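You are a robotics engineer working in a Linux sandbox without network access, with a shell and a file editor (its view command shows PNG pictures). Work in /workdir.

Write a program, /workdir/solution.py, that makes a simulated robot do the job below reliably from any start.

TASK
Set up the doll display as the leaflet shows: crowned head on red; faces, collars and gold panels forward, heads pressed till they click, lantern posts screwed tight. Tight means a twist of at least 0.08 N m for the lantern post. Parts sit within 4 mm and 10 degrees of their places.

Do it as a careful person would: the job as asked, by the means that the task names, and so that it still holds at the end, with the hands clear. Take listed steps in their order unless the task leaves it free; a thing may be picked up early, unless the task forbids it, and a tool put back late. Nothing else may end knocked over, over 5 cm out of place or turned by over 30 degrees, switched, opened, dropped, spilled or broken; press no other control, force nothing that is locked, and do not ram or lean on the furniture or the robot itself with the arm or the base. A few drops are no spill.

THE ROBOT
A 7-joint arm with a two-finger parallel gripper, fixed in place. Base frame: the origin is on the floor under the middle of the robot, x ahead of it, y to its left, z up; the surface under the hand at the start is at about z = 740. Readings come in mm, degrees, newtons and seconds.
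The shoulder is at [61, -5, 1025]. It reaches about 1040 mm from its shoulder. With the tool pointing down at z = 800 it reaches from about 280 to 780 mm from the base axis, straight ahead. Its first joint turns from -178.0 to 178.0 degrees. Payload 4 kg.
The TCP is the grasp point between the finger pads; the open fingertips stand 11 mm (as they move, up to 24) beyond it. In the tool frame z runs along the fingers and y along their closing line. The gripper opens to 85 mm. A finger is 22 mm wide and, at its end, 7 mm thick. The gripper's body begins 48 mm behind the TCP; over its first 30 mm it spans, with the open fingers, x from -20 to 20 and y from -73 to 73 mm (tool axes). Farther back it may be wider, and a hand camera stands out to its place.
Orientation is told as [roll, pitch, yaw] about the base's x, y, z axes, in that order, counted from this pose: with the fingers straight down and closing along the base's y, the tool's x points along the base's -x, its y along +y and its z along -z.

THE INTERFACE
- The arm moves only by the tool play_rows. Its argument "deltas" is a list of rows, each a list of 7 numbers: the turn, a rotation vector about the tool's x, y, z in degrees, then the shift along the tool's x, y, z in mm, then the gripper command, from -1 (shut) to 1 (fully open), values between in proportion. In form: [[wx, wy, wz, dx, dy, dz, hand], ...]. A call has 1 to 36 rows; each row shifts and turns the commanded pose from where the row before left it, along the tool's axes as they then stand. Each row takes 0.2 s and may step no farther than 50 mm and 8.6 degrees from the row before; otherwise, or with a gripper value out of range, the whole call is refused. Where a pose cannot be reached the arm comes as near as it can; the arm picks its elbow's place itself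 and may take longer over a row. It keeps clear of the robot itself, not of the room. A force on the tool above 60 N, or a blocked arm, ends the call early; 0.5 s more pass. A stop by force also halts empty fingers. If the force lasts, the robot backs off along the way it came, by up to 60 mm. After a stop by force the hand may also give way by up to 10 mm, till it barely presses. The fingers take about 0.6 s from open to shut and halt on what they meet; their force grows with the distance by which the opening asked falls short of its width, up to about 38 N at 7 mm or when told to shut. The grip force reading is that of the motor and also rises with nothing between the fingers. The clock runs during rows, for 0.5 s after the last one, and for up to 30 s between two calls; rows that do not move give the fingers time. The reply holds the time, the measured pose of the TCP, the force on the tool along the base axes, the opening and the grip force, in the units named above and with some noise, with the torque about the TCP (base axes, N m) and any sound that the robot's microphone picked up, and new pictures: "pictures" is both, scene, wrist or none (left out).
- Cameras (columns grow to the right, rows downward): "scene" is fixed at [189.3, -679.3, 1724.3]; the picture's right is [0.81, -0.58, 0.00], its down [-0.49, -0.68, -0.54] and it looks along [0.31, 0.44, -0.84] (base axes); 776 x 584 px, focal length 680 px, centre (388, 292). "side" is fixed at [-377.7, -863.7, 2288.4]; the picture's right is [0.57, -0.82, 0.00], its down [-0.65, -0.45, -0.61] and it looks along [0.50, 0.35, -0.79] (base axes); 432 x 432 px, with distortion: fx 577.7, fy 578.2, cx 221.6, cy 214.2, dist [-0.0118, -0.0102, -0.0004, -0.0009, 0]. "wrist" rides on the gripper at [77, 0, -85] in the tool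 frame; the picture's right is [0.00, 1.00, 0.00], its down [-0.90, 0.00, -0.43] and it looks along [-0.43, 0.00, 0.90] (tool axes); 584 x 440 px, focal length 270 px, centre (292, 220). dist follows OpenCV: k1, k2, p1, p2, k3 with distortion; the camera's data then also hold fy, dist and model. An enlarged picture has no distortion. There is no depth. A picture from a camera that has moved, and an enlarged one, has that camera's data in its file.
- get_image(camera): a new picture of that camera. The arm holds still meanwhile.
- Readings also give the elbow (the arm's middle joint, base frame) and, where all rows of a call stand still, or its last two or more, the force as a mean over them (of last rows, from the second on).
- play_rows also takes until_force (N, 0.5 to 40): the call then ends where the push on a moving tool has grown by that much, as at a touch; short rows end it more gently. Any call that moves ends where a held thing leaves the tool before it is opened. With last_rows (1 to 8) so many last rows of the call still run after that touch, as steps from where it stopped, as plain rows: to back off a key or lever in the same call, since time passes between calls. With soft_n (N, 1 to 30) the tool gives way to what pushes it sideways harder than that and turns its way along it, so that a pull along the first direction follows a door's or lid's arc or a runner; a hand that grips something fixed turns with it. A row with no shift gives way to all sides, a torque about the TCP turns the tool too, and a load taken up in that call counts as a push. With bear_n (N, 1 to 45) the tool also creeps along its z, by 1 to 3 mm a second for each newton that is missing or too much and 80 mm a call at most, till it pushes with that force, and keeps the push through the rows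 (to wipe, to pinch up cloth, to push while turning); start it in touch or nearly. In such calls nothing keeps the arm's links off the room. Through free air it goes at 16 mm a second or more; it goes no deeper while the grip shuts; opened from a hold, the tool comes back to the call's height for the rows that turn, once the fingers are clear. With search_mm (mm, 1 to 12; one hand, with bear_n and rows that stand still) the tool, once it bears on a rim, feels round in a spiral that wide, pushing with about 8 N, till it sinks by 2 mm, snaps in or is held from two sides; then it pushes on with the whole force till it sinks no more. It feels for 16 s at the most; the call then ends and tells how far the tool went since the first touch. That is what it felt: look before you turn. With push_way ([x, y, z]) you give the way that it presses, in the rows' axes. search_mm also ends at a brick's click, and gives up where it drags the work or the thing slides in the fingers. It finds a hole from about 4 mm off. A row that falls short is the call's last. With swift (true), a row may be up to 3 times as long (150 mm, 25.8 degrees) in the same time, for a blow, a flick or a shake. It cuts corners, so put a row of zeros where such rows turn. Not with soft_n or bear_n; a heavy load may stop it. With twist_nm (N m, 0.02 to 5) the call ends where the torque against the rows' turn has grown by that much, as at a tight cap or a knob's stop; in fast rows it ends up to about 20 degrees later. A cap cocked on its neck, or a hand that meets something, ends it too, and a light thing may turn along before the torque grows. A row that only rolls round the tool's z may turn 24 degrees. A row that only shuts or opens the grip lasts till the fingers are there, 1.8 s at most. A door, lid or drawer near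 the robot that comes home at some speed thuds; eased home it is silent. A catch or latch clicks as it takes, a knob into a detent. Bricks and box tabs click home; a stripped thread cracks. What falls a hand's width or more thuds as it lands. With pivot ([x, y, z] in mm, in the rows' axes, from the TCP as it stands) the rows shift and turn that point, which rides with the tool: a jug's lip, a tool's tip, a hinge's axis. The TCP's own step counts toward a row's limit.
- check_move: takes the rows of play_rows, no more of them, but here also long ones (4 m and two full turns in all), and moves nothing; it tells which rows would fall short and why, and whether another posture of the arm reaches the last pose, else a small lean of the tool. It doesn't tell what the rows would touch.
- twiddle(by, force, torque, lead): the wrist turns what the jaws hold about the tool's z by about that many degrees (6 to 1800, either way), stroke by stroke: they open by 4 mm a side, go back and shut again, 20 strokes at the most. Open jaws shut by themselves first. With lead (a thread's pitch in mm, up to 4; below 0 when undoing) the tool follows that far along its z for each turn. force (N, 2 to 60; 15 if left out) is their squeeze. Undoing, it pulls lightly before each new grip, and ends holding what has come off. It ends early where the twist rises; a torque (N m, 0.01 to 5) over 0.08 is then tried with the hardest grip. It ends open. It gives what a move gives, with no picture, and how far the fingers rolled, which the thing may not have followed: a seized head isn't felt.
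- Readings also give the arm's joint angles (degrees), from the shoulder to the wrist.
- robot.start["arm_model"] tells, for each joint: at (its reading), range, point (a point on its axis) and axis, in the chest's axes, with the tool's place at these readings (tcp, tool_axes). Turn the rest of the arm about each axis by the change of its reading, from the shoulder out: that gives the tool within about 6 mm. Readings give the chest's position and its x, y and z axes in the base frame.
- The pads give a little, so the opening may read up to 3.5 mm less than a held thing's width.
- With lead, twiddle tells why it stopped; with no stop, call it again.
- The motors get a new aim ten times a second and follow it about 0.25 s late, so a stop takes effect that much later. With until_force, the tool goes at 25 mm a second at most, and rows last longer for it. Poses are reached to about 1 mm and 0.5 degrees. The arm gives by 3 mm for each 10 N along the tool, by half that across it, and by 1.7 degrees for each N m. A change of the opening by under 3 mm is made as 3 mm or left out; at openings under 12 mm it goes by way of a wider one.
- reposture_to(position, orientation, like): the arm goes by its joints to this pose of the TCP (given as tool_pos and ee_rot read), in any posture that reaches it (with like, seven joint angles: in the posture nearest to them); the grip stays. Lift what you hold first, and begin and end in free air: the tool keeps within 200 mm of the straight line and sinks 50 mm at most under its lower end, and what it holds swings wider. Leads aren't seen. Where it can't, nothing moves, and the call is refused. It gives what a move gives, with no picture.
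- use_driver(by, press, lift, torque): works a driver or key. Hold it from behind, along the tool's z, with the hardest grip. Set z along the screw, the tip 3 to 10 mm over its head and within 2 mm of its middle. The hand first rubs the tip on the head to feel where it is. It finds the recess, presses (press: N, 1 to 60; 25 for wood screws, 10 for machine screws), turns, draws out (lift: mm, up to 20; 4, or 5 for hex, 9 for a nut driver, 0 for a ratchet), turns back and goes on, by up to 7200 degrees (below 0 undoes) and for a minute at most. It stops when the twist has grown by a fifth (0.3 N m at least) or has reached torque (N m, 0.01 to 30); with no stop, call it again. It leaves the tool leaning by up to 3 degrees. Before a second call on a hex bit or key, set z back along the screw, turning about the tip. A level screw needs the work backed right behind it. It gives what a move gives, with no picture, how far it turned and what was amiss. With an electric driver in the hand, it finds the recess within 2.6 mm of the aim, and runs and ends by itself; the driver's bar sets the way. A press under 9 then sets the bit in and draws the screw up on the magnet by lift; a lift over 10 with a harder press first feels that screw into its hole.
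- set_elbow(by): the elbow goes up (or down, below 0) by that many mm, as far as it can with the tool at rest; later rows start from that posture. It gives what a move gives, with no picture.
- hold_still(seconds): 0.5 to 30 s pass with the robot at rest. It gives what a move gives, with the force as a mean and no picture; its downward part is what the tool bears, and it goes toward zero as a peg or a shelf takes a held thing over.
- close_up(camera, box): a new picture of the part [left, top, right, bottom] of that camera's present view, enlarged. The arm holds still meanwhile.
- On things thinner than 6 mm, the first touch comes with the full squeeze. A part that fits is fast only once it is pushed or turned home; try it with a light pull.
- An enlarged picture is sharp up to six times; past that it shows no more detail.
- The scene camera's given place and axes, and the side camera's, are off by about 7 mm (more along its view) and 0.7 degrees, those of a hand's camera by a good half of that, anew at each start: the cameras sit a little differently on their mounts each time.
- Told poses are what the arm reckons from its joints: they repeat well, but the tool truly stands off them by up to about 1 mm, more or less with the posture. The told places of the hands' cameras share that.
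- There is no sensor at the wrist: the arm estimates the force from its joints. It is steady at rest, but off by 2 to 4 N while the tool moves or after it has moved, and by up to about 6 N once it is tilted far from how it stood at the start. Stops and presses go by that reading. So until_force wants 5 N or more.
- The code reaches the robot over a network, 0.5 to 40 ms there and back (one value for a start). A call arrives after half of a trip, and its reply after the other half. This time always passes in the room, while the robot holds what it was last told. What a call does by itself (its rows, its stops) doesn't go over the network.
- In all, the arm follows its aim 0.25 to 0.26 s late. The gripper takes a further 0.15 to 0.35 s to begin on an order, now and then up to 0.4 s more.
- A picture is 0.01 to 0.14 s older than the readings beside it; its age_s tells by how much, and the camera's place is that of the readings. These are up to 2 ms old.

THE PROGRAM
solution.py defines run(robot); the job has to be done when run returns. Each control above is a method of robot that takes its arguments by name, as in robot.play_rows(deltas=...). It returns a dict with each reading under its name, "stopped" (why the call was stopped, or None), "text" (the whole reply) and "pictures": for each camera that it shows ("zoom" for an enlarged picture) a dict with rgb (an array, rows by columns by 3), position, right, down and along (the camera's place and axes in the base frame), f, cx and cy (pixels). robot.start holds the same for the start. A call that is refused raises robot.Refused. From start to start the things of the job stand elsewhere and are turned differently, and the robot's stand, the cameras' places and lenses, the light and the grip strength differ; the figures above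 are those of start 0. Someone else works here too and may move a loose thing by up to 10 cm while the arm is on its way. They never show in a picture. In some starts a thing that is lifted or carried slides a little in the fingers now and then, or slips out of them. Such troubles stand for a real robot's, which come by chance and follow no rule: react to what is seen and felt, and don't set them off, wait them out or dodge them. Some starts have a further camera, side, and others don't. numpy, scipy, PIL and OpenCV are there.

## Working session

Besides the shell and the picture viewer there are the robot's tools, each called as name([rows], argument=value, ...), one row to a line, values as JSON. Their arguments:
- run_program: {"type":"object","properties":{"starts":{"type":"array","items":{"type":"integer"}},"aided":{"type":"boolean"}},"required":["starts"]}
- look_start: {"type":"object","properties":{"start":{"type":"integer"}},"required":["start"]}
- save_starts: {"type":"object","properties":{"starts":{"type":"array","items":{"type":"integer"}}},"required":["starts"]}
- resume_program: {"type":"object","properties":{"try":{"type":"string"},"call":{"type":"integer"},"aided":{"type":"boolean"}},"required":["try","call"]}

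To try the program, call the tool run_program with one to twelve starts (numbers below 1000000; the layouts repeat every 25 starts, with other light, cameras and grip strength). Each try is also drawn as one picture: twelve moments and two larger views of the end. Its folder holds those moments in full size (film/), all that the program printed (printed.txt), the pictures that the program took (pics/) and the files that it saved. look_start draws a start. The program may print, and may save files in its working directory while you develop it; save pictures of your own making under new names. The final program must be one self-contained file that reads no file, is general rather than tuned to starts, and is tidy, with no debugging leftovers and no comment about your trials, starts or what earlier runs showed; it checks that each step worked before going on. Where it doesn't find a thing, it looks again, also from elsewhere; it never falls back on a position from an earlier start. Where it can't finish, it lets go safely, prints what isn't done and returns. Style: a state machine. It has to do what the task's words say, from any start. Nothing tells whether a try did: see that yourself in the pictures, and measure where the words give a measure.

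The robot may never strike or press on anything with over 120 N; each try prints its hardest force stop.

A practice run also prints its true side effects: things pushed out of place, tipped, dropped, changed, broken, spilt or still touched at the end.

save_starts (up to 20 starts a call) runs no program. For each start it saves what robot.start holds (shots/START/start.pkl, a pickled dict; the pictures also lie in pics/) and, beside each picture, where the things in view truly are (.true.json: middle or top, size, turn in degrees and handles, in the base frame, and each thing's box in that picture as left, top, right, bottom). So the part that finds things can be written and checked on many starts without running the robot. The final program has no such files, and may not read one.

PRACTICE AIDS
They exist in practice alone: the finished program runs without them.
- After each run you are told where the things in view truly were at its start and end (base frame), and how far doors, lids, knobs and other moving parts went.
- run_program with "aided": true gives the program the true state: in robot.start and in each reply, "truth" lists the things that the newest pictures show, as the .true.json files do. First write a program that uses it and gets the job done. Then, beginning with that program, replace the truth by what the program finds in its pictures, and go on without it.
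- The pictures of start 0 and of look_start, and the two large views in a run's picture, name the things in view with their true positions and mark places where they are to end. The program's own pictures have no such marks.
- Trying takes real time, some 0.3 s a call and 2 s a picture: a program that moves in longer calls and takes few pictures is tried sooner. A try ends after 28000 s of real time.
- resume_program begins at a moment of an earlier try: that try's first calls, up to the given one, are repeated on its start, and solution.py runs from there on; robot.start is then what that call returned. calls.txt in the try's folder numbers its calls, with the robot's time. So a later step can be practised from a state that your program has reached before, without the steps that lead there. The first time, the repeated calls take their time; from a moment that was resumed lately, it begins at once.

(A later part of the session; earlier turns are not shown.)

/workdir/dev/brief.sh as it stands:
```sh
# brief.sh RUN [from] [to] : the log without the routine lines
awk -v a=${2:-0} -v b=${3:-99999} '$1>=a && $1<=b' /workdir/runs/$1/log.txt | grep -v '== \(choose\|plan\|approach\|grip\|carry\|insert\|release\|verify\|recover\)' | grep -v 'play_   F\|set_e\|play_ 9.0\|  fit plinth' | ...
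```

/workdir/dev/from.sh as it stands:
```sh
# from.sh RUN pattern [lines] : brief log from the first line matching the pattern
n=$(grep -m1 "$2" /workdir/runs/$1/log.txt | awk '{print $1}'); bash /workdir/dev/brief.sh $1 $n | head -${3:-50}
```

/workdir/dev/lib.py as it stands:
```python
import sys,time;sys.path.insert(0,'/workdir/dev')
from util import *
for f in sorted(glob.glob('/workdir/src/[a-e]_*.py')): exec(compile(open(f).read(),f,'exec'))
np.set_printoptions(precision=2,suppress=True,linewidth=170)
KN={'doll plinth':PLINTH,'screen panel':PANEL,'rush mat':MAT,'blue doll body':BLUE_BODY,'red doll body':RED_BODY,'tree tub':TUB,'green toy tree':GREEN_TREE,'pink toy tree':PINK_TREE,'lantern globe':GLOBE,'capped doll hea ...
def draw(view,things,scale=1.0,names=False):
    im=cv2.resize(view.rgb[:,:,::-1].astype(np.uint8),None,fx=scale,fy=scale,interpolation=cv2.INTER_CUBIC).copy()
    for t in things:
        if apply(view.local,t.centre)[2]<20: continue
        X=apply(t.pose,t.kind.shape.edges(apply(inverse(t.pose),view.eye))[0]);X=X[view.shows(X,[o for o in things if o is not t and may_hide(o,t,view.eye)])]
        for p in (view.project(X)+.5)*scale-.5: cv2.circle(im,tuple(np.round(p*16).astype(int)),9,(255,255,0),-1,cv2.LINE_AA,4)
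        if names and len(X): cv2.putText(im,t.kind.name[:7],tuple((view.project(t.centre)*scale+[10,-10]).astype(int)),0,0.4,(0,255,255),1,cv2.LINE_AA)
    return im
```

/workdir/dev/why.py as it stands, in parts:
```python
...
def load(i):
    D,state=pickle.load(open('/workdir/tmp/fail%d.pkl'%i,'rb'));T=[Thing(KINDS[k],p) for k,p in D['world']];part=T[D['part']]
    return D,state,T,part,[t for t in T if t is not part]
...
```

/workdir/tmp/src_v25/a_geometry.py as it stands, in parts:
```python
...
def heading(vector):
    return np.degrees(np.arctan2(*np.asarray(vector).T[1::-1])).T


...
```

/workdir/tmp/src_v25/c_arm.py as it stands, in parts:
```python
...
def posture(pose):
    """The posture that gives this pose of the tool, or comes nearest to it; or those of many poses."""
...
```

View /tmp/s.png

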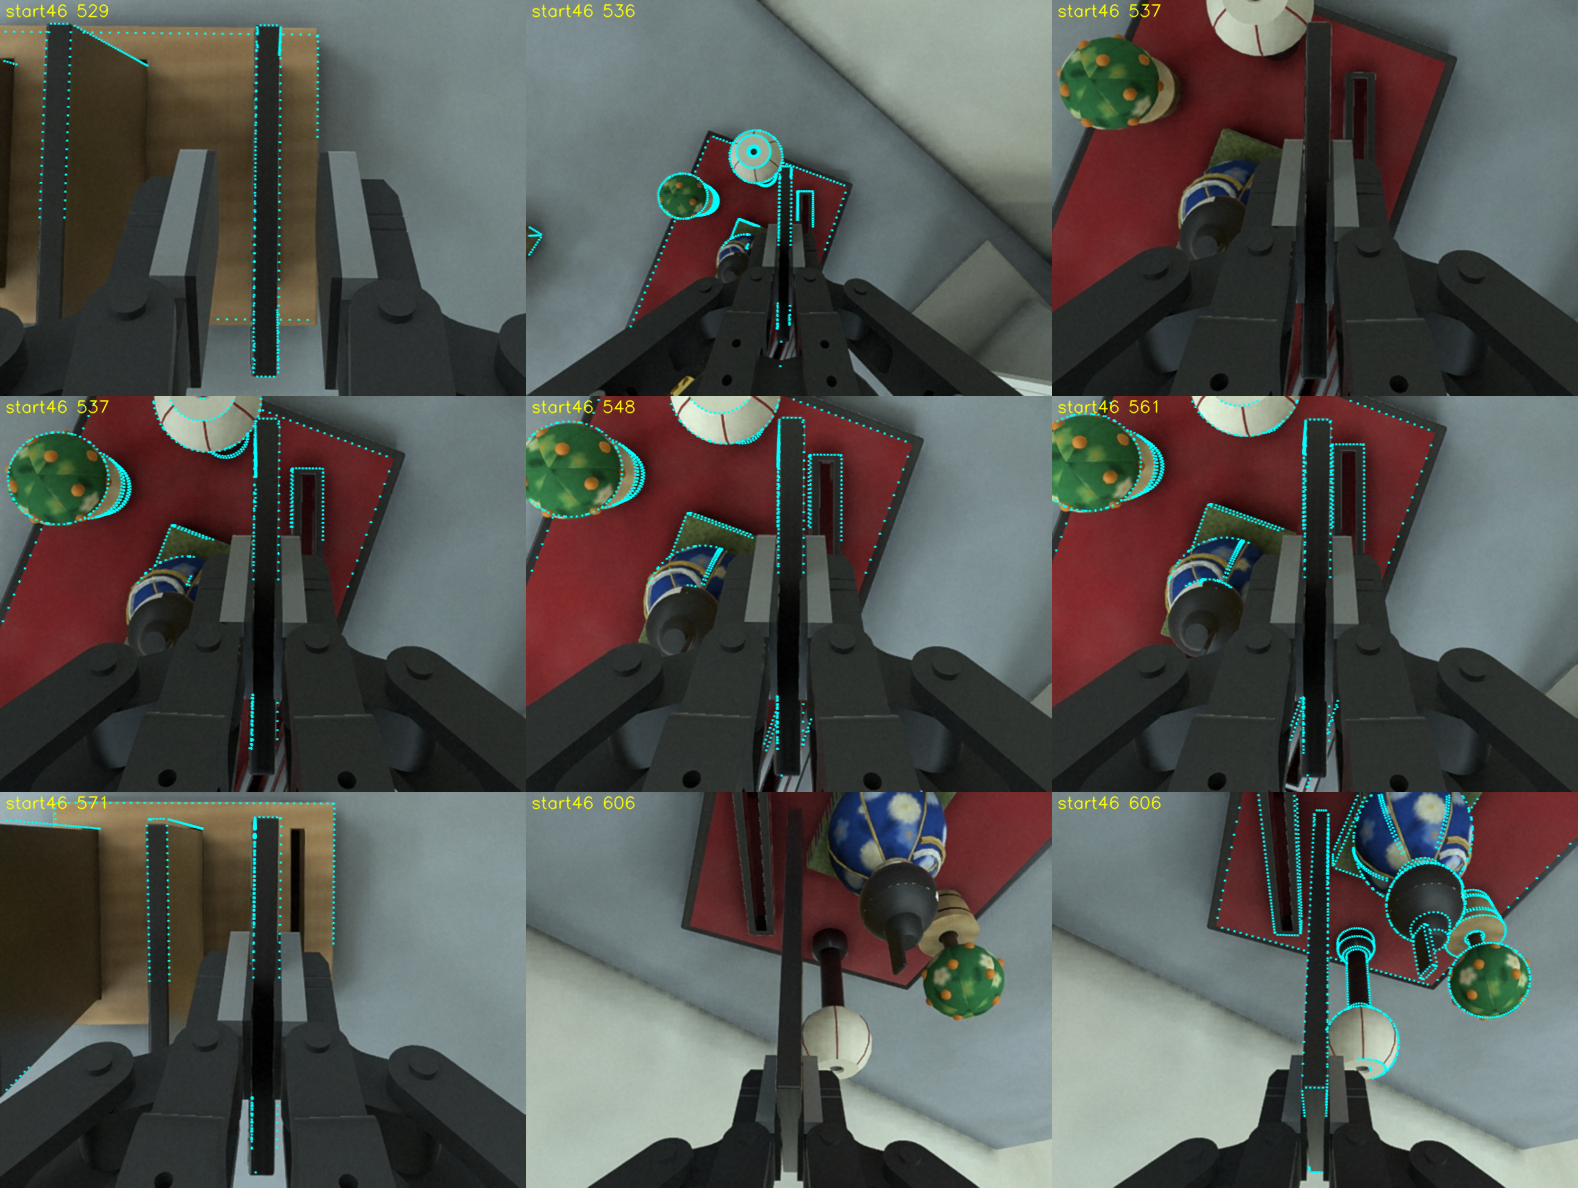

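```bash
cd /workdir && grep -n "globe" runs/028_start34/log.txt | head -3; cat runs/028_start34/printed.txt | head -30; bash dev/from.sh 028_start34 "== plan lantern globe" 120 | grep -v "best_fit plinth" | cut -c1-120
```

```text
304: 389   640 == plan lantern globe
306: 389   640 == approach lantern globe
308: 392   648   best_fit lantern globe q=0.52 view [392] moved [ 0.7 -0.7 -0.  -0.1 -0.   0.7]
the lantern globe has been moved
mat: the fingers did not close on it as they should
the mat has been moved
lantern globe: it did not go into its place
lantern globe: it did not go into its place
lantern globe: it did not go into its place
lantern globe: it did not go into its place
lantern globe: it did not go into its place
lantern globe: it slipped out of the fingers
lantern globe: it or the plinth was not found
lantern globe: it or the plinth was not found
lantern globe: there is no room to grasp it
lantern globe: there is no room to grasp it
Not done: lantern globe, lantern globe, green tree, pink tree, screen panel, screen panel, screen panel
 389 640 fit crowned head q=0.78 [0.2 -0.1 0.1 1.3 -0.3 -2. ]
 389 640 plan plinth w 42 gaps (64, 64) cost 8.8 tilt 33 60 cpu 0.1
 392 648 best_fit lantern globe q=0.52 [0.7 -0.7 0 -0.1 0 0.7]
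 393 648 pinpoint lantern globe q=0.45 [0.1 -0.2 0 0 0 0 ]
 401 661 fit_held lantern globe q=0.42 [-8.7 0.3 9.5 -0.5 -26.2 0.5]
 401 661 plan plinth w 42 gaps (55, 55) cost 1.5 tilt 60 34 cpu 0.0
 404 668 fit_held lantern globe q=0.32 [-0.1 0.2 0 -0.5 -0.7 0.3]
 407 671 7.0 [-1. 0.2 22. 0 0.2 0.1] F [-0.2, 0.8, -0.7] gap 41.1 
 408 672 7.0 [-0.3 1.5 21.6 -0.1 0 0.1] F [-0.7, 0.2, 0.0] gap 41.1 
 409 674 12.0 [-0.6 1.2 21.2 -0.1 0.1 0.1] F [-0.3, -0.7, 0.4] gap 41.1 
 413 677 7.0 [0.7 -0.7 21. 0.2 -0.1 -0.3] F [-0.2, -0.4, 0.4] gap 41.1 
 416 680 7.0 [-0.5 1.8 21.3 0.2 -0.1 0.2] F [-0.5, 0.1, -0.3] gap 41.1 
 417 681 7.0 [-0.5 1.9 21.3 0.2 -0.1 0.3] F [-0.6, -0.3, -0.2] gap 41.1 
 418 682 12.0 [-0.4 1.9 21.3 0.1 -0.1 0.3] F [-1.0, -0.5, -0.7] gap 40.7 
 421 685 7.0 [1.4 0.4 20.8 0.1 0.4 -0.2] F [0.2, 0.8, 0.2] gap 40.7 
 424 688 7.0 [-1.5 -0.2 21.2 -0.2 -0.3 -0.2] F [-1.6, 0.1, 0.3] gap 40.7 
 425 689 7.0 [-1.5 -0.1 21.2 -0.2 -0.3 -0.2] F [-1.4, -0.1, 0.2] gap 40.7 
 426 690 12.0 [-1.4 -0.1 21.2 -0.2 -0.3 -0.2] F [-0.8, -0.1, 0.3] gap 40.7 
 430 694 7.0 [1.1 -3.6 20.8 0 0.1 0.3] F [-0.4, 0.2, 0.3] gap 40.7 
 434 697 7.0 [-1.6 4.2 21. 0 0 0.1] F [-0.6, 0.1, 1.4] gap 40.7 
 438 701 7.0 [2.9 -1.5 20.7 0 0 -0.3] F [0.5, -0.2, 1.3] gap 40.7 
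 442 704 7.0 [-2.8 1.8 20.9 0 0 0.2] F [0.1, 0.1, 0.4] gap 40.7 
 446 708 7.0 [-0.9 -1.1 20.8 0.1 0 0.2] F [-1.5, -0.7, 1.0] gap 40.7 
 450 711 7.0 [1.2 2.2 20.9 0.1 0 0.2] F [-0.9, 0.4, -0.4] gap 40.7 
 451 713 !! Trouble('it did not go into its place') 
 452 714 plan plinth w 42 gaps (55, 55) cost 1.5 tilt 33 33 cpu 0.0
 455 720 fit_held lantern globe q=0.45 [-7. 0 0 -0.2 -21.9 0.1]
 455 720 plan plinth w 42 gaps (64, 64) cost 0.4 tilt 33 11 cpu 0.0
 458 725 fit_held lantern globe q=0.49 [0.1 0 0 -0.1 0.3 0 ]
 461 728 7.0 [0. -0.2 23.5 0 -0.1 -0.1] F [-1.4, -0.5, 1.1] gap 40.7 
 462 729 7.0 [-0. -0.1 23.5 0 -0.1 -0.1] F [-0.7, -0.6, 1.0] gap 40.7 
 463 730 12.0 [-0.3 0.3 23.3 0 -0.1 -0.1] F [0.5, -0.8, 0.8] gap 40.7 
 467 733 7.0 [0.8 -3.4 23.2 -0.6 0.1 -0.1] F [0.6, -0.6, 0.4] gap 40.7 
 468 734 7.0 [0.7 -3.3 23.2 -0.5 0.1 -0.1] F [0.4, -0.3, 0.1] gap 40.7 
 469 736 12.0 [0.7 -3.2 23.2 -0.5 0.1 -0.1] F [0.1, -1.0, 0.4] gap 40.7 
 473 739 7.0 [-0. 1.9 22.8 0.2 0.2 -0.2] F [-0.8, 0.5, 1.2] gap 40.7 
 474 740 7.0 [-0.7 3.2 22.3 0.3 0.2 -0.2] F [-0.3, 0.4, 1.4] gap 40.7 
 475 742 12.0 [-0.7 3.4 22.2 0.3 0.2 -0.2] F [-0.8, -0.1, -0.1] gap 40.7 
 479 745 7.0 [0.9 0.7 22.5 0.1 -0.4 -0.1] F [-0.2, -1.0, 0.7] gap 40.7 
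 480 746 7.0 [0.8 0.8 22.5 0.1 -0.4 -0.1] F [-0.3, -1.6, 0.2] gap 40.7 
 481 747 12.0 [0.8 0.9 22.5 0.1 -0.4 -0.1] F [-0.2, -0.8, 0.0] gap 40.7 
 485 751 7.0 [-2.2 -0.5 22.7 -0.1 0 0.4] F [0.2, -0.6, 0.1] gap 40.7 
 486 752 7.0 [-2.1 -0.4 22.7 -0.1 0 0.4] F [-0.1, -0.4, 0.0] gap 40.7 
 487 753 12.0 [-2.1 -0.3 22.7 -0.1 0 0.4] F [-0.4, 0.6, 0.3] gap 40.7 
 491 757 7.0 [-0. -3.6 22.5 -0.1 0 -0.1] F [-0.4, -0.4, 0.6] gap 40.7 
 492 758 7.0 [-0. -3.6 22.5 -0.1 0 -0.1] F [-0.6, 0.0, 0.1] gap 40.7 
 493 759 12.0 [0.1 -3.6 22.4 -0.1 0 -0.1] F [-0.9, 0.2, -0.3] gap 40.7 
 496 762 7.0 [-0.4 3.2 22.2 -0.1 0 0.4] F [-0.6, -0.6, -0.3] gap 40.7 
 497 763 7.0 [-0.5 3.4 22.1 -0.1 0 0.4] F [-0.5, 0.1, 0.3] gap 40.7 
 498 764 12.0 [-0.6 3.7 21.9 -0.1 0 0.4] F [-0.8, -0.4, -0.1] gap 40.7 
 502 768 7.0 [2.1 -0.9 22.4 -0.1 0 -0.2] F [-0.8, -0.1, 0.0] gap 40.7 
 503 769 7.0 [2. -0.7 22.4 -0.1 0 -0.2] F [-0.8, -0.1, 0.1] gap 40.7 
 504 770 12.0 [2.1 -0.8 22.4 -0.1 0 -0.2] F [-1.3, -0.1, 0.4] gap 40.7 
 508 774 7.0 [-1.7 1.5 22.3 -0.1 0 -0.2] F [0.2, -0.3, -1.1] gap 40.7 
 509 775 7.0 [-1.8 1.6 22.3 -0.1 0 -0.2] F [0.6, -0.2, -0.5] gap 40.7 
 510 776 12.0 [-1.7 1.8 22.2 -0.1 0 -0.2] F [0.3, -0.4, 0.1] gap 40.7 
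 514 780 7.0 [-1.2 -1.8 22.2 -0.2 -0.1 0.2] F [-0.6, -0.5, -0.2] gap 40.7 
 515 781 7.0 [-1.2 -1.7 22.2 -0.2 -0.1 0.2] F [-1.1, -0.8, 0.4] gap 40.7 
 516 782 12.0 [-1.2 -1.6 22.2 -0.2 -0.1 0.2] F [-0.2, -0.5, 0.7] gap 40.7 
 520 785 7.0 [1.4 2.6 21.9 0.2 0.1 0.2] F [-0.2, -0.1, 0.6] gap 40.7 
 521 787 7.0 [1.3 2.9 21.9 0.3 0.2 0.2] F [-1.3, -0.6, 0.6] gap 40.7 
 522 788 12.0 [1.4 3. 21.8 0.2 0.1 0.2] F [-0.3, -0.7, 0.5] gap 40.7 
 523 790 !! Trouble('it did not go into its place') 
 524 791 plan plinth w 42 gaps (64, 64) cost 0.4 tilt 11 11 cpu 0.0
 527 792 fit_held lantern globe q=0.48 [0.2 -0.2 -1.5 0.9 0.7 -0.3]
 530 795 7.0 [-0.3 -0.2 23.8 -0.2 0 -0.1] F [0.2, 0.6, 0.5] gap 40.7 
 531 796 7.0 [-0.3 0.2 23.8 -0.2 0 -0.1] F [0.5, 0.4, 0.1] gap 40.7 
 532 797 12.0 [-0.3 0.4 23.8 -0.2 0 -0.1] F [-0.3, 0.6, -0.2] gap 40.7 
 536 800 7.0 [1.3 -3. 23.2 -0.2 0.1 -0.4] F [-0.6, -0.9, 0.3] gap 40.7 
 537 802 7.0 [1.2 -3.1 23.3 -0.2 0.1 -0.4] F [-0.6, -1.5, 0.7] gap 40.7 
 538 803 12.0 [1.2 -3. 23.3 -0.2 0.1 -0.4] F [-0.3, -1.3, -0.2] gap 40.7 
 542 806 7.0 [-0.6 4.3 21.6 0.4 -0.2 -0.1] F [-0.2, -0.8, -1.8] gap 40.7 
 543 808 7.0 [-1. 4.7 21.5 0.3 -0.1 0 ] F [-0.4, -0.5, -0.7] gap 40.7 
 544 809 12.0 [-1.2 4.9 21. 0.4 -0.2 0 ] F [0.3, 0.1, 0.9] gap 40.7 
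 548 813 7.0 [0.4 0.4 21.3 -0.2 0.1 0 ] F [-0.5, -0.9, 0.2] gap 40.7 
 549 814 7.0 [0.6 0.4 21.3 -0.2 0.1 0 ] F [-0.9, -1.5, 0.4] gap 40.7 
 550 815 12.0 [0.7 0.4 21. -0.2 0.1 0 ] F [-0.7, -1.5, 0.7] gap 40.7 
 553 818 7.0 [-2. -0.4 21.3 0.4 -0.1 0 ] F [-0.7, -1.0, 0.2] gap 40.7 
 554 819 7.0 [-2. -0.4 21.3 0.4 -0.1 0 ] F [-0.3, -0.5, 0.5] gap 40.7 
 555 820 12.0 [-2. -0.3 21.1 0.4 -0.1 0 ] F [0.5, -1.0, -0.5] gap 40.7 
 559 824 7.0 [0.8 -3.3 21.1 0 -0.3 0 ] F [-0.9, -1.4, -0.3] gap 40.7 
 562 826 7.0 [-0.9 3.5 20.8 -0.2 0.1 0 ] F [-0.8, -0.6, 0.7] gap 40.7 
 565 829 7.0 [1.7 -1.1 21. 0.3 -0.1 0 ] F [-0.2, 0.3, 0.4] gap 40.7 
 568 832 7.0 [-2. 1.5 20.8 -0.3 0.1 0 ] F [-1.2, -1.2, 0.2] gap 40.7 
 571 834 7.0 [-1.4 -1.7 20.8 0.3 -0.1 0 ] F [-0.9, 0.0, 0.3] gap 40.7 
 574 837 7.0 [1.4 1.8 20.7 -0.3 0.1 0 ] F [-0.3, 0.1, 1.2] gap 40.7 
 575 839 !! Trouble('it did not go into its place') 
 576 840 plan table w 42 gaps (64, 64) cost 0.4 tilt 12 12 cpu 0.1
 579 844 fit_held lantern globe q=0.41 [0. -0.1 -2.2 0.2 0.4 0 ]
 582 846 7.0 [0.2 0.3 2.9 0.2 0.1 0.2] F [-1.1, 0.0, 0.4] gap 40.7 
 583 847 7.0 [0.2 0.4 2.9 0.2 0.1 0.2] F [-0.9, 0.0, 0.0] gap 40.7 
 584 849 12.0 [0.1 0.7 2.8 0.1 0 0.1] F [-3.3, 1.7, 10.6] gap 40.7 
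 588 852 7.0 [-0. -2.7 2.8 0.3 0.1 -0.1] F [-0.3, -0.7, 0.6] gap 40.7 
 589 853 7.0 [-0. -3.5 2.9 -0.3 0.2 -0.2] F [-0.4, -0.2, 0.2] gap 40.7 
 590 854 12.0 [0. -2.9 2.8 -0.2 0.2 -0.1] F [-2.6, 1.3, 10.0] gap 40.7 
 594 858 7.0 [-0.3 1.9 2.9 0.2 0 -0.1] F [-2.1, 0.5, -0.6] gap 40.7 
 595 859 7.0 [-0.3 1.9 2.9 0.2 0 -0.2] F [-1.7, 0.8, -0.8] gap 40.7 
 596 860 12.0 [-0.3 2.2 2.8 0.1 -0.1 -0.2] F [-4.1, 2.5, 9.7] gap 40.7 
 600 864 7.0 [2.3 -0.5 2.7 -0.4 0 0 ] F [-1.1, 0.1, 0.1] gap 40.7 
 601 865 7.0 [2.7 -1.1 2.9 -0.4 0 0 ] F [-0.4, 0.9, 0.8] gap 40.7 
 602 866 12.0 [2.8 -0.7 2.8 -0.4 -0.1 -0.1] F [-2.7, 2.6, 11.3] gap 40.7 
 606 870 7.0 [-3.3 -1.1 3. -0.1 0.3 0.3] F [-0.8, 0.2, 0.1] gap 40.7 
 607 871 7.0 [-3.9 -1. 3. -0.2 0.3 0.3] F [-0.8, 0.5, 0.5] gap 40.7 
 608 872 12.0 [-4. -0.7 2.8 -0.2 0.3 0.2] F [-3.2, 2.0, 10.3] gap 40.7 
 612 876 7.0 [2.5 -5.2 2.8 -0.2 -0.5 -0.1] F [-0.6, 0.1, 1.0] gap 40.7 
 613 877 7.0 [3. -5.6 2.7 -0.2 -0.5 -0.1] F [0.1, -0.9, 0.7] gap 40.7 
 614 878 12.0 [3. -5.4 2.6 -0.2 -0.5 -0.1] F [-1.7, 0.5, 9.2] gap 40.7 
 618 882 7.0 [-0.8 4.2 3. 0.1 0.3 0.4] F [-1.4, 0.0, -0.1] gap 40.7 
 619 883 7.0 [-1.5 4.8 2.8 0.1 0.3 0.4] F [-1.5, -0.2, 0.3] gap 40.7 
 620 884 12.0 [-1.4 5. 2.6 0 0.2 0.3] F [-4.2, 1.6, 10.7] gap 40.7 
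 624 888 7.0 [2.4 -2.5 2.7 0 -0.2 0.3] F [0.4, -0.8, 0.9] gap 40.7 
 625 889 7.0 [2.5 -2.8 2.7 0 -0.2 0.3] F [0.0, -1.0, 0.5] gap 40.7 
 626 890 12.0 [2.4 -2.5 2.7 -0.1 -0.2 0.3] F [-2.3, 0.7, 11.2] gap 40.7 
 630 894 7.0 [-3.1 1.9 2.7 -0.1 0.3 0 ] F [-0.4, -0.6, 0.1] gap 40.7 
 631 895 7.0 [-3.5 1.8 2.6 -0.1 0.3 0 ] F [0.5, -0.6, 0.0] gap 40.7 
```

```bash
cd /workdir && bash dev/brief.sh 028_start34 0 60 | head -20; bash dev/brief.sh 028_start34 650 | grep -v " 7.0 \| 12.0 " | head -40; python dev/show.py 028_start34 4 0.68 392 393r 393 401r 401 404r 404 455r 455 458r 458 579
```

```text
 0 0 == survey tub
 32 75 lost [] cpu 26.2 mount [4.1 -0.3 8.3 0.1 0.6 0.2]
 32 75 plan plinth w 34 gaps (56, 56) cost 0.8 tilt 0 0 cpu 0.1
 34 79 best_fit tub q=0.76 [-0.9 0.1 0 0 0 0 ]
 35 79 pinpoint tub q=0.88 [0.1 -0.1 0 0 0 0 ]
 41 88 best_fit plinth q=0.76 [-0.4 0.3 0 0 0 0.2]
 42 88 fit_held tub q=0.84 [-0.1 0.7 -0.1 -1.1 0.2 0 ]
 44 91 7.0 [-0.4 -0.4 0.1 0 0.1 0 ] F [0.1, 0.4, 0.7] gap 33.7 
 48 95 fit tub q=0.91 [-0.2 0.6 -0.3 0 -0.2 0 ]
 48 95 plan plinth w 34 gaps (56, 56) cost 0.4 tilt 0 0 cpu 0.1
 50 97 best_fit tub q=0.8 [-0.9 0.2 0 0 0 0 ]
 51 97 pinpoint tub q=0.88 [-0. 0 0 0 0 0.]
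 58 105 best_fit plinth q=0.77 [0.1 0 0 0 0 0.1]
 59 105 fit_held tub q=0.85 [0.3 -0.3 -0.1 1. 0.2 0 ]
 656 926 best_fit plinth q=0.79 [-0. 0.3 0 0 0 0 ]
 657 926 fit_held lantern globe q=0.5 [2.4 1.2 0.7 0.5 17.5 -0.1]
 657 926 plan plinth w 42 gaps (64, 64) cost 0.5 tilt 0 17 cpu 0.0
 659 929 best_fit plinth q=0.77 [0. -0.2 0 0 0 0 ]
 660 929 fit_held lantern globe q=0.5 [0.8 0.4 0.7 0.1 7.3 -0.1]
 660 929 plan plinth w 42 gaps (64, 64) cost 0.9 tilt 17 25 cpu 0.0
 662 933 best_fit plinth q=0.82 [-0.3 0 0 0 0 -0.1]
 663 933 fit_held lantern globe q=0.45 [-0.2 0 0.2 0.1 0.2 -0.1]
 676 947 !! Trouble('it did not go into its place') 
 677 948 plan plinth w 42 gaps (64, 64) cost 0.9 tilt 25 25 cpu 0.0
 679 949 best_fit plinth q=0.82 [0.3 0.1 0 0 0 0 ]
 680 949 fit_held lantern globe q=0.45 [5. 0.7 -5.2 -1. 15.2 0.7]
 680 949 plan plinth w 42 gaps (64, 64) cost 2.0 tilt 25 40 cpu 0.0
 682 953 best_fit plinth q=0.74 [-0.4 0.7 0 0 0 0.1]
 683 953 fit_held lantern globe q=0.39 [0.2 0.5 0 -1.1 0.2 0.9]
 744 1013 !! Trouble('it did not go into its place') 
 745 1014 plan plinth w 42 gaps (64, 64) cost 2.0 tilt 40 40 cpu 0.0
 747 1015 best_fit plinth q=0.77 [0. 0.4 0 0 0 0 ]
 748 1015 fit_held lantern globe q=0.39 [4.7 -1.4 -7.4 -0.3 10.3 0.2]
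 748 1015 plan plinth w 42 gaps (64, 64) cost 2.7 tilt 40 51 cpu 0.0
 751 1024 fit_held lantern globe q=0.45 [0.5 -0.1 -0.1 -0.1 -0.3 0.1]
 754 1028 !! Trouble('it slipped out of the fingers') 
 756 1030 == search lantern globe
 781 1061 lost ['lantern globe'] cpu 1.9 mount [4.1 -0.3 8.3 0.1 0.6 0.2]
 781 1061 !! Trouble('it or the plinth was not found') 
 781 1061 == search lantern globe
 805 1087 lost ['lantern globe'] cpu 2.0 mount [4.1 -0.3 8.3 0.1 0.6 0.2]
 805 1087 !! Trouble('it or the plinth was not found') 
 805 1087 == search lantern globe
 830 1113 lost [] cpu 2.1 mount [4.1 -0.3 8.3 0.1 0.6 0.2]
 830 1113 !! Trouble('there is no room to grasp it') 
 830 1113 !! Trouble('there is no room to grasp it') 
 830 1113 == give_up lantern globe
 831 1116 == report lantern globe
 831 1116 end real 1426 cpu 76
```

View /tmp/s.png

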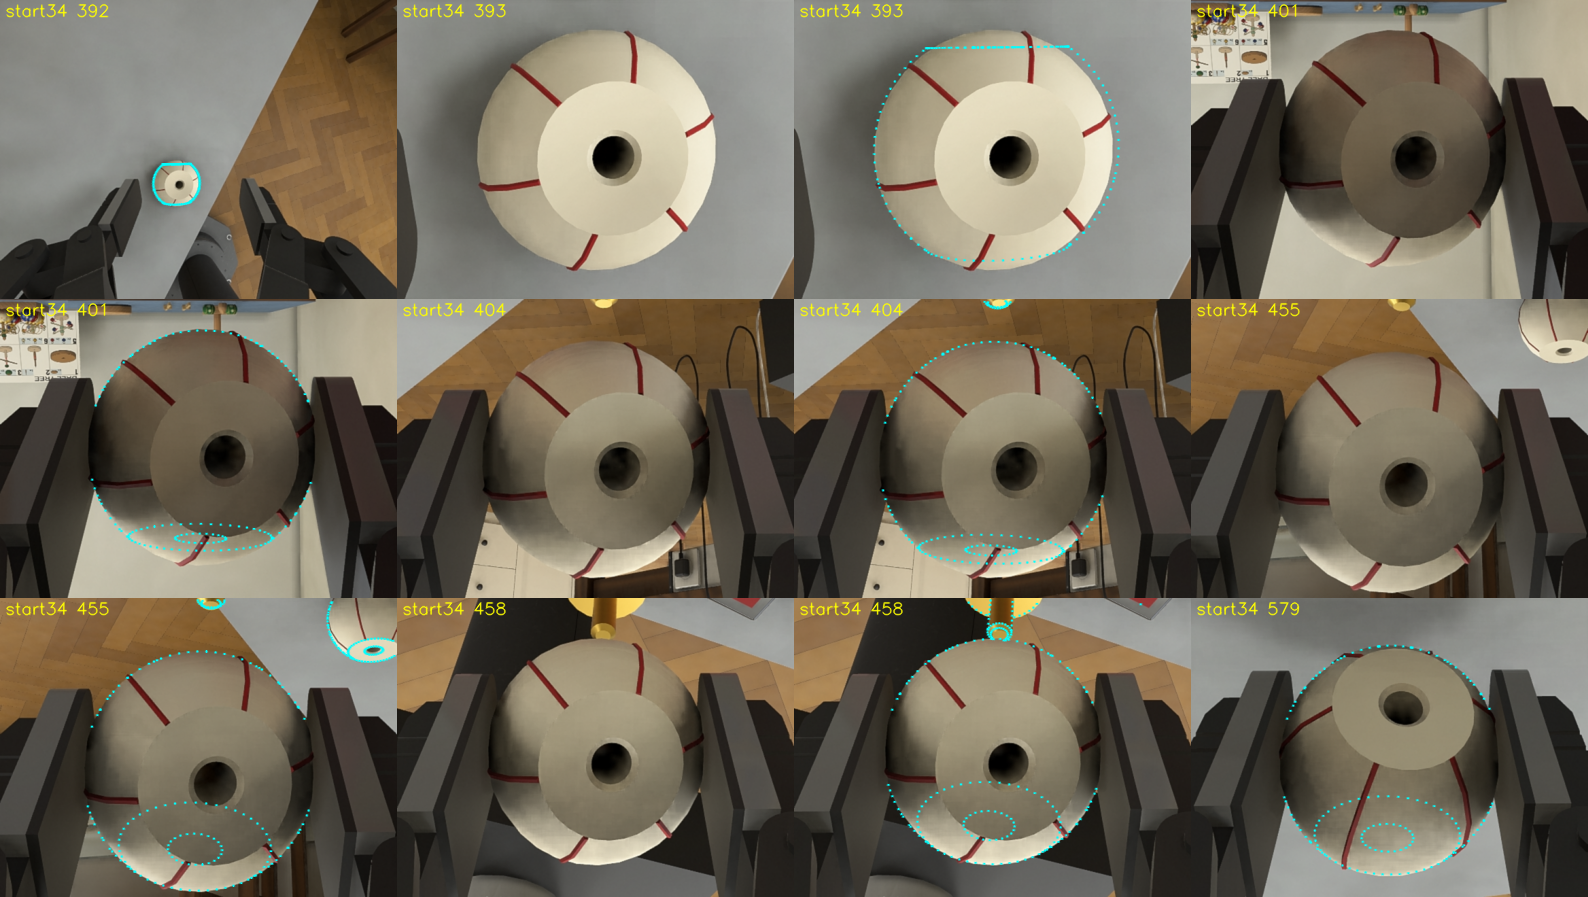

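```bash
cd /workdir && cat runs/028_start65/printed.txt | head -30; grep -n -B9 '!!' runs/028_start65/log.txt | grep -v "== recover\|== choose" | cut -d- -f2- | sed 's/view \[[0-9]*\] moved//; s/  */ /g' | cut -c1-150 | head -130
```

```text
lantern post: the fingers did not close on it as they should
the lantern post has been moved
crowned head: it did not go into its place
lantern globe: a pose was out of reach
lantern globe: a pose was out of reach
green tree: it did not go into its place
screen panel: a pose was out of reach
screen panel: a pose was out of reach
screen panel: a pose was out of reach
screen panel: a pose was out of reach
screen panel: a pose was out of reach
screen panel: a pose was out of reach
screen panel: a pose was out of reach
screen panel: a pose was out of reach
screen panel: a pose was out of reach
screen panel: a pose was out of reach
Not done: screen panel, screen panel, screen panel
 191 337 plan plinth w 13.4 gaps (35.4, 35.4) cost 7.7 tilt 31 60 cpu 0.2
 191 337 == approach lantern post
 193 342 play_ F [0.9, -0.8, 0.3] Tz 0.19 gap 35.7 q3 3.8 
 194 344 best_fit lantern post q=0.65 [ 1. 0. -0.1 0.1 0.1 0.1]
 195 344 pinpoint lantern post q=0.72 [ 0.2 -0.1 0.1 -0. -0. -0.1]
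 195 344 == grip lantern post
 198 346 play_ 9.0 F [-0.2, -1.3, -0.1] Tz 0.06 gap 35.7 q3 3.9 
 199 347 play_ F [-0.2, -1.2, -0.2] Tz 0.07 gap 0.0 q3 3.9 
 200 348 play_ F [-0.2, -1.2, -0.3] Tz 0.07 gap 36.0 q3 3.9 
106: 200 350 !! Trouble('the fingers did not close on it as they should') 
-
 405 685 == carry crowned head
 407 690 set_e F [0.9, -1.0, 2.1] Tz 0.11 gap 28.8 q3 -40.4 
 408 695 best_fit plinth q=0.72 [ 0.8 -0.1 0. 0. -0. 0.1]
 409 695 fit_held crowned head q=0.67 [ 0.8 -0. -0.7 0.1 -0.5 -0.2]
 409 695 == insert crowned head
 412 699 play_ 7.0 [-0.7 0.6 14.8 0.5 0.3 0.3] F [2.7, -1.4, 2.2] Tz 0.28 gap 28.8 q3 -25.9 stopped in row 4: the force on the tool changed by
 416 703 play_ 7.0 [-2.3 0.1 8.1 0.3 -0.2 0.3] F [2.2, -0.9, 1.8] Tz 0.41 gap 28.8 q3 -25.8 stopped in row 7: the force on the tool changed by
 417 705 play_ 7.0 [-2.3 0.2 7.9 0.3 -0.1 0.3] F [1.2, -0.9, 2.4] Tz 0.19 gap 28.8 q3 -25.9 stopped in row 4: the force on the tool changed by
 418 706 play_ 12.0 [-2.3 0.2 7.6 0.3 0.3 0.3] F [0.6, -0.7, 2.8] Tz 0.04 gap 28.8 q3 -25.2 stopped in row 5: the force on the tool changed by
289: 419 708 !! Trouble('it did not go into its place') 
-
 430 720 == verify crowned head
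 432 724 play_ F [0.9, -1.0, 1.3] Tz 0.03 gap 85.2 q3 70.4 
 433 726 set_e F [1.0, -1.5, 2.5] Tz 0.38 gap 85.2 q3 63.1 
 434 727 best_fit plinth q=0.7 [-1.1 -0.2 -0. 0. 0. 0.1]
 435 727 fit crowned head q=0.82 [-0.6 -0.2 0.3 -0.2 -0.7 -1.4]
 435 727 == plan lantern globe
 435 727 plan plinth w 42 gaps (64, 64) cost 2.3 tilt 15 15 cpu 0.2
 435 727 == approach lantern globe
314: 436 732 !! Trouble('a pose was out of reach') 
 437 732 set_e F [-0.3, -1.9, 0.5] Tz 0.26 gap 64.5 q3 134.0 
 437 733 == plan lantern globe
 437 733 plan plinth w 42 gaps (64, 64) cost 2.3 tilt 15 15 cpu 0.3
 437 733 == approach lantern globe
321: 438 734 !! Trouble('a pose was out of reach') 
-
 484 797 play_ F [0.5, -1.2, -0.5] Tz 0.18 gap 39.6 q3 19.6 
 485 800 == carry green tree
 487 804 set_e F [0.3, -0.4, 0.9] Tz 0.14 gap 39.6 q3 31.4 
 488 805 best_fit plinth q=0.73 [-0.2 -0.6 0. -0. 0. -0. ]
 489 805 fit_held green tree q=0.72 [-1.7 -0.3 -0.2 0.1 -2. 0. ]
 489 805 == insert green tree
 491 807 play_ 7.0 [ 0.1 0.3 15.1 0.1 0.1 0.1] F [0.9, -1.3, 0.8] Tz 0.2 gap 39.6 q3 41.3 stopped in row 6: the force on the tool changed by
 492 809 play_ 7.0 [-0. -0.1 14.9 0.1 0.1 0.1] F [-0.2, -1.3, 1.5] Tz 0.19 gap 39.6 q3 41.5 stopped in row 5: the force on the tool changed by
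 493 810 play_ 12.0 [ 0.3 -0.7 13.4 -0.2 0.1 0.1] F [0.9, -1.5, -0.2] Tz 0.06 gap 39.6 q3 41.8 stopped in row 7: the force on the tool changed by
384: 494 813 !! Trouble('it did not go into its place') 
-
 529 852 == approach screen panel
 531 856 play_ F [1.0, -1.4, 0.3] Tz 0.18 gap 84.9 q3 38.5 
 532 857 set_e F [1.8, -1.5, 0.3] Tz 0.17 gap 84.9 q3 21.8 
 533 858 best_fit rack q=0.56 [-0.2 0.2 -0. -0. 0. -0.3]
 534 858 pinpoint screen panel q=0.88 [ 0.2 0.3 -0. -0. 0. 0.6]
 534 858 == grip screen panel
 537 861 play_ 9.0 F [1.0, -2.2, 1.4] Tz 0.21 gap 84.9 q3 35.3 
 538 862 play_ F [1.3, -1.3, 1.3] Tz 0.18 gap 81.9 q3 35.5 
 539 865 == carry screen panel
436: 540 869 !! Trouble('a pose was out of reach') 
 541 869 set_e F [0.9, 0.1, -0.2] Tz 0.07 gap 81.9 q3 101.6 
 541 869 == plan screen panel
 541 869 plan plinth w 81.7 gaps (85.0, 85.0) cost 1.9 tilt 21 23 cpu 0.0
 541 869 == carry screen panel
443: 542 870 !! Trouble('a pose was out of reach') 
 543 870 set_e F [1.3, 0.1, 1.1] Tz 0.19 gap 81.9 q3 101.5 
 543 871 == plan screen panel
 543 871 plan plinth w 81.7 gaps (85.0, 85.0) cost 1.9 tilt 21 23 cpu 0.0
 543 871 == carry screen panel
450: 544 872 !! Trouble('a pose was out of reach') 
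-
 555 890 plan plinth w 81.7 gaps (85.0, 85.0) cost 6.2 tilt 22 23 cpu 0.0
 555 890 == approach screen panel
 557 891 set_e F [1.6, -1.1, 0.2] Tz 0.01 gap 85.2 q3 23.4 
 558 893 best_fit rack q=0.58 [ 1.4 -0.8 -0. -0. 0. -0.2]
 559 893 pinpoint screen panel q=0.89 [ 0. -0.1 -0. -0. 0. 0.1]
 559 893 == grip screen panel
 561 894 play_ 9.0 F [2.5, -1.0, 1.1] Tz 0.2 gap 85.2 q3 34.6 
 562 896 play_ F [2.0, -1.6, 2.6] Tz 0.15 gap 81.9 q3 34.7 
 563 898 == carry screen panel
475: 564 902 !! Trouble('a pose was out of reach') 
 565 902 set_e F [0.8, -1.5, 0.5] Tz 0.08 gap 81.9 q3 97.7 
 565 903 == plan screen panel
 565 903 plan plinth w 81.7 gaps (85.0, 85.0) cost 1.9 tilt 20 22 cpu 0.0
 565 903 == carry screen panel
482: 566 904 !! Trouble('a pose was out of reach') 
 567 904 set_e F [1.3, -1.2, 0.8] Tz 0.3 gap 81.9 q3 101.0 
 567 905 == plan screen panel
 567 905 plan plinth w 81.7 gaps (85.0, 85.0) cost 1.9 tilt 20 22 cpu 0.0
 567 905 == carry screen panel
489: 568 905 !! Trouble('a pose was out of reach') 
-
 579 923 plan plinth w 81.7 gaps (85.0, 85.0) cost 5.0 tilt 22 23 cpu 0.0
 579 923 == approach screen panel
 581 924 set_e F [0.7, 0.2, 0.4] Tz 0.08 gap 85.2 q3 17.0 
 582 925 best_fit rack q=0.56 [ 0.7 -1.4 -0. -0. 0. -0.3]
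 583 925 pinpoint screen panel q=0.88 [ 0.1 0.4 -0. -0. 0. 0.4]
 583 925 == grip screen panel
 586 927 play_ 9.0 F [0.6, 0.2, 1.4] Tz 0.15 gap 85.2 q3 32.9 
 587 929 play_ F [0.3, 0.4, 1.3] Tz 0.12 gap 81.9 q3 32.9 
 588 931 == carry screen panel
514: 589 935 !! Trouble('a pose was out of reach') 
 590 935 set_e F [0.6, -0.7, 1.3] Tz 0.11 gap 81.9 q3 100.1 
 590 936 == plan screen panel
 590 936 plan plinth w 81.7 gaps (85.0, 85.0) cost 1.9 tilt 21 23 cpu 0.0
 590 936 == carry screen panel
521: 591 936 !! Trouble('a pose was out of reach') 
 592 936 set_e F [0.8, -0.3, 1.0] Tz 0.12 gap 81.9 q3 100.0 
 592 937 == plan screen panel
 592 937 plan plinth w 81.7 gaps (85.0, 85.0) cost 1.9 tilt 21 23 cpu 0.0
 592 937 == carry screen panel
528: 593 938 !! Trouble('a pose was out of reach') 
-
 604 955 plan plinth w 81.7 gaps (85.0, 85.0) cost 4.5 tilt 22 23 cpu 0.0
 604 955 == approach screen panel
 606 956 set_e F [1.1, -1.4, 0.8] Tz 0.35 gap 85.2 q3 17.8 
 607 958 best_fit rack q=0.57 [ 0.5 1.5 0. -0. 0. 0.1]
 608 958 pinpoint screen panel q=0.88 [ 0.1 0.3 -0. -0. 0. 0.3]
 608 958 == grip screen panel
 610 960 play_ 9.0 F [1.5, -1.7, 1.0] Tz 0.18 gap 85.2 q3 30.5 
 611 961 play_ F [1.0, -1.5, 1.5] Tz 0.18 gap 81.9 q3 30.6 
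 612 964 == carry screen panel
553: 613 968 !! Trouble('a pose was out of reach') 
```

```bash
cd /workdir && ls runs/028_start65; sed -n '428,441p;536,545p' runs/028_start65/calls.txt | cut -c1-200; cat > dev/t_post.py <<'EOF'
from show import *
run=sys.argv[1]
for n in map(int,sys.argv[2:]):
    D=pickle.load(open('/workdir/runs/%s/v/%04d.pkl'%(run,n),'rb'));print(n,D['pose'][:3,3].round(0),posture(D['pose']).round(0))
EOF
cd dev; python t_post.py 028_start65 408 434 533; python - <<'EOF'
from show import *
for n in (435,539):
    S=pickle.load(open('/workdir/runs/028_start65/v/state%04d.pkl'%n,'rb'))
    t=S['transfer'];print(n,(t[2]@t[1])[:3,3],posture(t[2]@t[1]).round(0))
    for k,p,h in S['world']:
        if h is None: print('   ',k,p[:3,3].round(0),round(heading(p[:3,0])))
EOF
grep -h "q3" /workdir/runs/028_*/log.txt | sed 's/.*q3 //' | awk '{a=$1<0?-$1:$1; h[int(a/15)*15]++} END{for(k in h) print k,h[k]}' | sort -n
```

```text
calls.txt
film
film.png
log.txt
pics
printed.txt
solution.py
v
428 717.4 s play_rows
429 718.7 s play_rows
430 719.9 s play_rows
431 724.5 s play_rows
432 725.6 s play_rows
433 726.8 s set_elbow
434 726.8 s get_image
435 727.0 s close_up
436 731.8 s play_rows
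437 732.6 s set_elbow
438 733.6 s play_rows
439 734.4 s set_elbow
440 740.5 s play_rows
441 743.1 s set_elbow
536 860.9 s play_rows
537 862.5 s play_rows
538 863.9 s play_rows
539 865.1 s play_rows
540 868.6 s play_rows
541 869.4 s set_elbow
542 870.1 s play_rows
543 871.0 s set_elbow
544 871.8 s play_rows
545 872.6 s set_elbow
408 [679. -57. 884.] [ -18.   37.  109. -101.   27.  134.]
434 [613.   7. 977.] [19. 30. 90. 42. 59. 20.]
533 [757. 232. 911.] [18. 49. 60. -0. 49. -0.]
435 [670.32 -47.7  851.19] [ -19.   41.  110. -104.   30.  139.]
    plinth [718. -18. 764.] -157
    rack [710. 218. 740.] -72
    block [ 594. -280.  740.] 180
    leaflet [ 739. -416.  740.] -86
    lantern globe [413. -31. 740.] -171
    lantern globe [497.  27. 740.] -110
    green tree [ 503. -222.  740.] 123
    pink tree [ 648. -215.  740.] -82
539 [819.58 -33.78 876.09] [  4.  62.  39.  19.  66. -57.]
    plinth [718. -18. 764.] -157
    rack [710. 218. 740.] -72
    block [ 594. -280.  740.] 180
    leaflet [ 739. -416.  740.] -86
0 667
15 455
30 78
45 84
60 138
75 18
90 9
120 2
```

```bash
cd /workdir && for d in runs/025_* runs/028_*; do echo -n "${d#runs/}: "; grep "set_e" $d/log.txt | awk '{for(i=1;i<=NF;i++) if($i=="q3") printf "%d:%.0f ", $1, $(i+1)}' | cut -c1-330; echo; done; bash dev/brief.sh 028_start47 | grep -B14 '!!' | cut -c1-120 | head -60
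```

```text
025_start0: 51:19 85:17 103:-15 189:-19 243:-8 315:21 339:-7 351:-7 365:20 400:28 

025_start27: 108:7 116:-13 260:-22 315:-9 324:19 361:50 382:25 405:-6 427:21 

025_start31: 30:12 77:16 89:-8 206:-18 226:-23 288:-17 297:-22 362:12 391:-19 413:23 421:-13 485:-22 506:-7 

025_start39: 30:24 35:16 72:-1 187:-2 250:-12 271:-12 345:16 350:34 359:28 378:7 390:-10 407:21 460:8 469:-13 500:-21 521:-12 552:16 

025_start44: 14:-30 31:18 100:19 111:-1 194:17 203:-15 221:-12 276:-6 349:-23 386:24 415:26 434:20 460:19 491:-22 

025_start48: 30:36 76:-15 158:33 183:-8 252:-15 321:-6 394:-16 468:-13 521:-24 561:16 586:-3 818:23 858:24 898:22 

028_start32: 30:24 83:4 91:24 95:17 104:-12 115:-21 182:-15 292:13 356:13 373:-13 431:-19 499:18 525:-18 529:-10 557:22 596:22 678:-18 713:-19 749:-13 

028_start34: 76:6 97:-15 175:-10 245:-25 295:-16 303:14 331:-16 370:9 391:16 807:39 

028_start36: 14:-30 31:37 85:-10 165:-12 184:-13 247:-14 336:-4 354:28 358:19 396:20 457:21 500:-6 548:15 

028_start45: 4:30 96:-10 174:-11 190:16 195:-15 268:-28 277:-7 307:-20 348:-9 516:-21 

028_start46: 30:28 35:17 97:-7 242:-10 320:-20 330:-5 392:-6 411:24 435:-37 604:19 

028_start47: 75:21 84:-18 186:-11 246:-12 274:19 334:-20 357:-14 387:-18 423:14 

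028_start49: 30:24 59:18 78:23 96:-10 105:-11 207:23 216:-17 321:22 329:33 371:24 406:46 417:30 430:28 443:8 455:-10 470:34 502:17 

028_start65: 30:18 77:-6 215:-1 285:-4 357:-13 394:11 407:-40 420:-6 423:-7 433:63 437:134 439:134 441:23 449:35 460:17 468:68 479:21 487:31 495:30 498:31 510:8 519:14 532:22 541:102 543:102 545:102 547:11 557:23 565:98 567:101 569:101 571:22 581:17 590:100 592:100 594:100 596:26 606:18 615:77 

 267 479 pinpoint mat q=0.86 [-0. 0 0 0 0 -0.]
 275 491 best_fit plinth q=0.75 [0.1 0.7 0 0 0 -0.1]
 276 491 fit_held mat q=0.83 [0.3 -0.4 -0.2 0 0.3 0 ]
 279 493 7.0 [0.1 0.3 28.9 0 0.3 0 ] F [0.3, -0.7, -0.7] gap 47.9 
 280 495 7.0 [-0.1 0.3 -0.2 0 0 0 ] F [-1.6, -2.1, 5.1] gap 47.9 
 284 501 fit mat q=0.93 [-0. -0.1 0.4 -0.2 -0.2 -0.1]
 284 501 plan plinth w 51.8 gaps (73.8, 73.8) cost 0.7 tilt 0 0 cpu 0.2
 287 506 best_fit blue body q=0.85 [0.6 0.2 0 0 0 -1. ]
 288 506 pinpoint blue body q=0.92 [0.3 0.1 0 0 0 -2.6]
 295 518 best_fit plinth q=0.73 [-0.2 -0.5 0 0 0 0.1]
 296 518 fit_held blue body q=0.94 [0.7 -0.5 0.9 0.2 1.4 -2.7]
 299 521 7.0 [-0.7 0.3 15.8 -0.3 0.3 -0.2] F [-1.4, -2.0, -0.7] gap 50.8 
 300 522 7.0 [-0.7 0.2 15.8 -0.3 0.3 -0.2] F [-1.4, -1.9, 0.0] gap 50.8 
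 301 524 12.0 [-0.8 0.1 15.7 -0.3 0.3 -0.2] F [-1.0, -2.3, -0.3] gap 50.8 
 302 526 !! Trouble('it did not go into its place') 
 303 527 plan plinth w 51.8 gaps (73.8, 73.8) cost 0.0 tilt 1 1 cpu 0.0
 305 528 best_fit plinth q=0.73 [0.1 0.2 0 0 0 0 ]
 306 528 fit_held blue body q=0.95 [-0.1 0.1 0.4 -0.1 0.3 -0.4]
 309 531 7.0 [-0.7 0.4 15.9 -0.1 -0.3 -0.3] F [-1.5, -1.6, -1.6] gap 50.8 
 310 532 7.0 [-0.8 0.4 15.8 -0.1 -0.3 -0.3] F [-1.2, -1.4, -1.7] gap 50.8 
 311 534 12.0 [-0.8 -0.1 14.8 -0.1 -0.3 -0.4] F [-1.9, -1.6, -1.5] gap 50.8 
 312 536 !! Trouble('it did not go into its place') 
```

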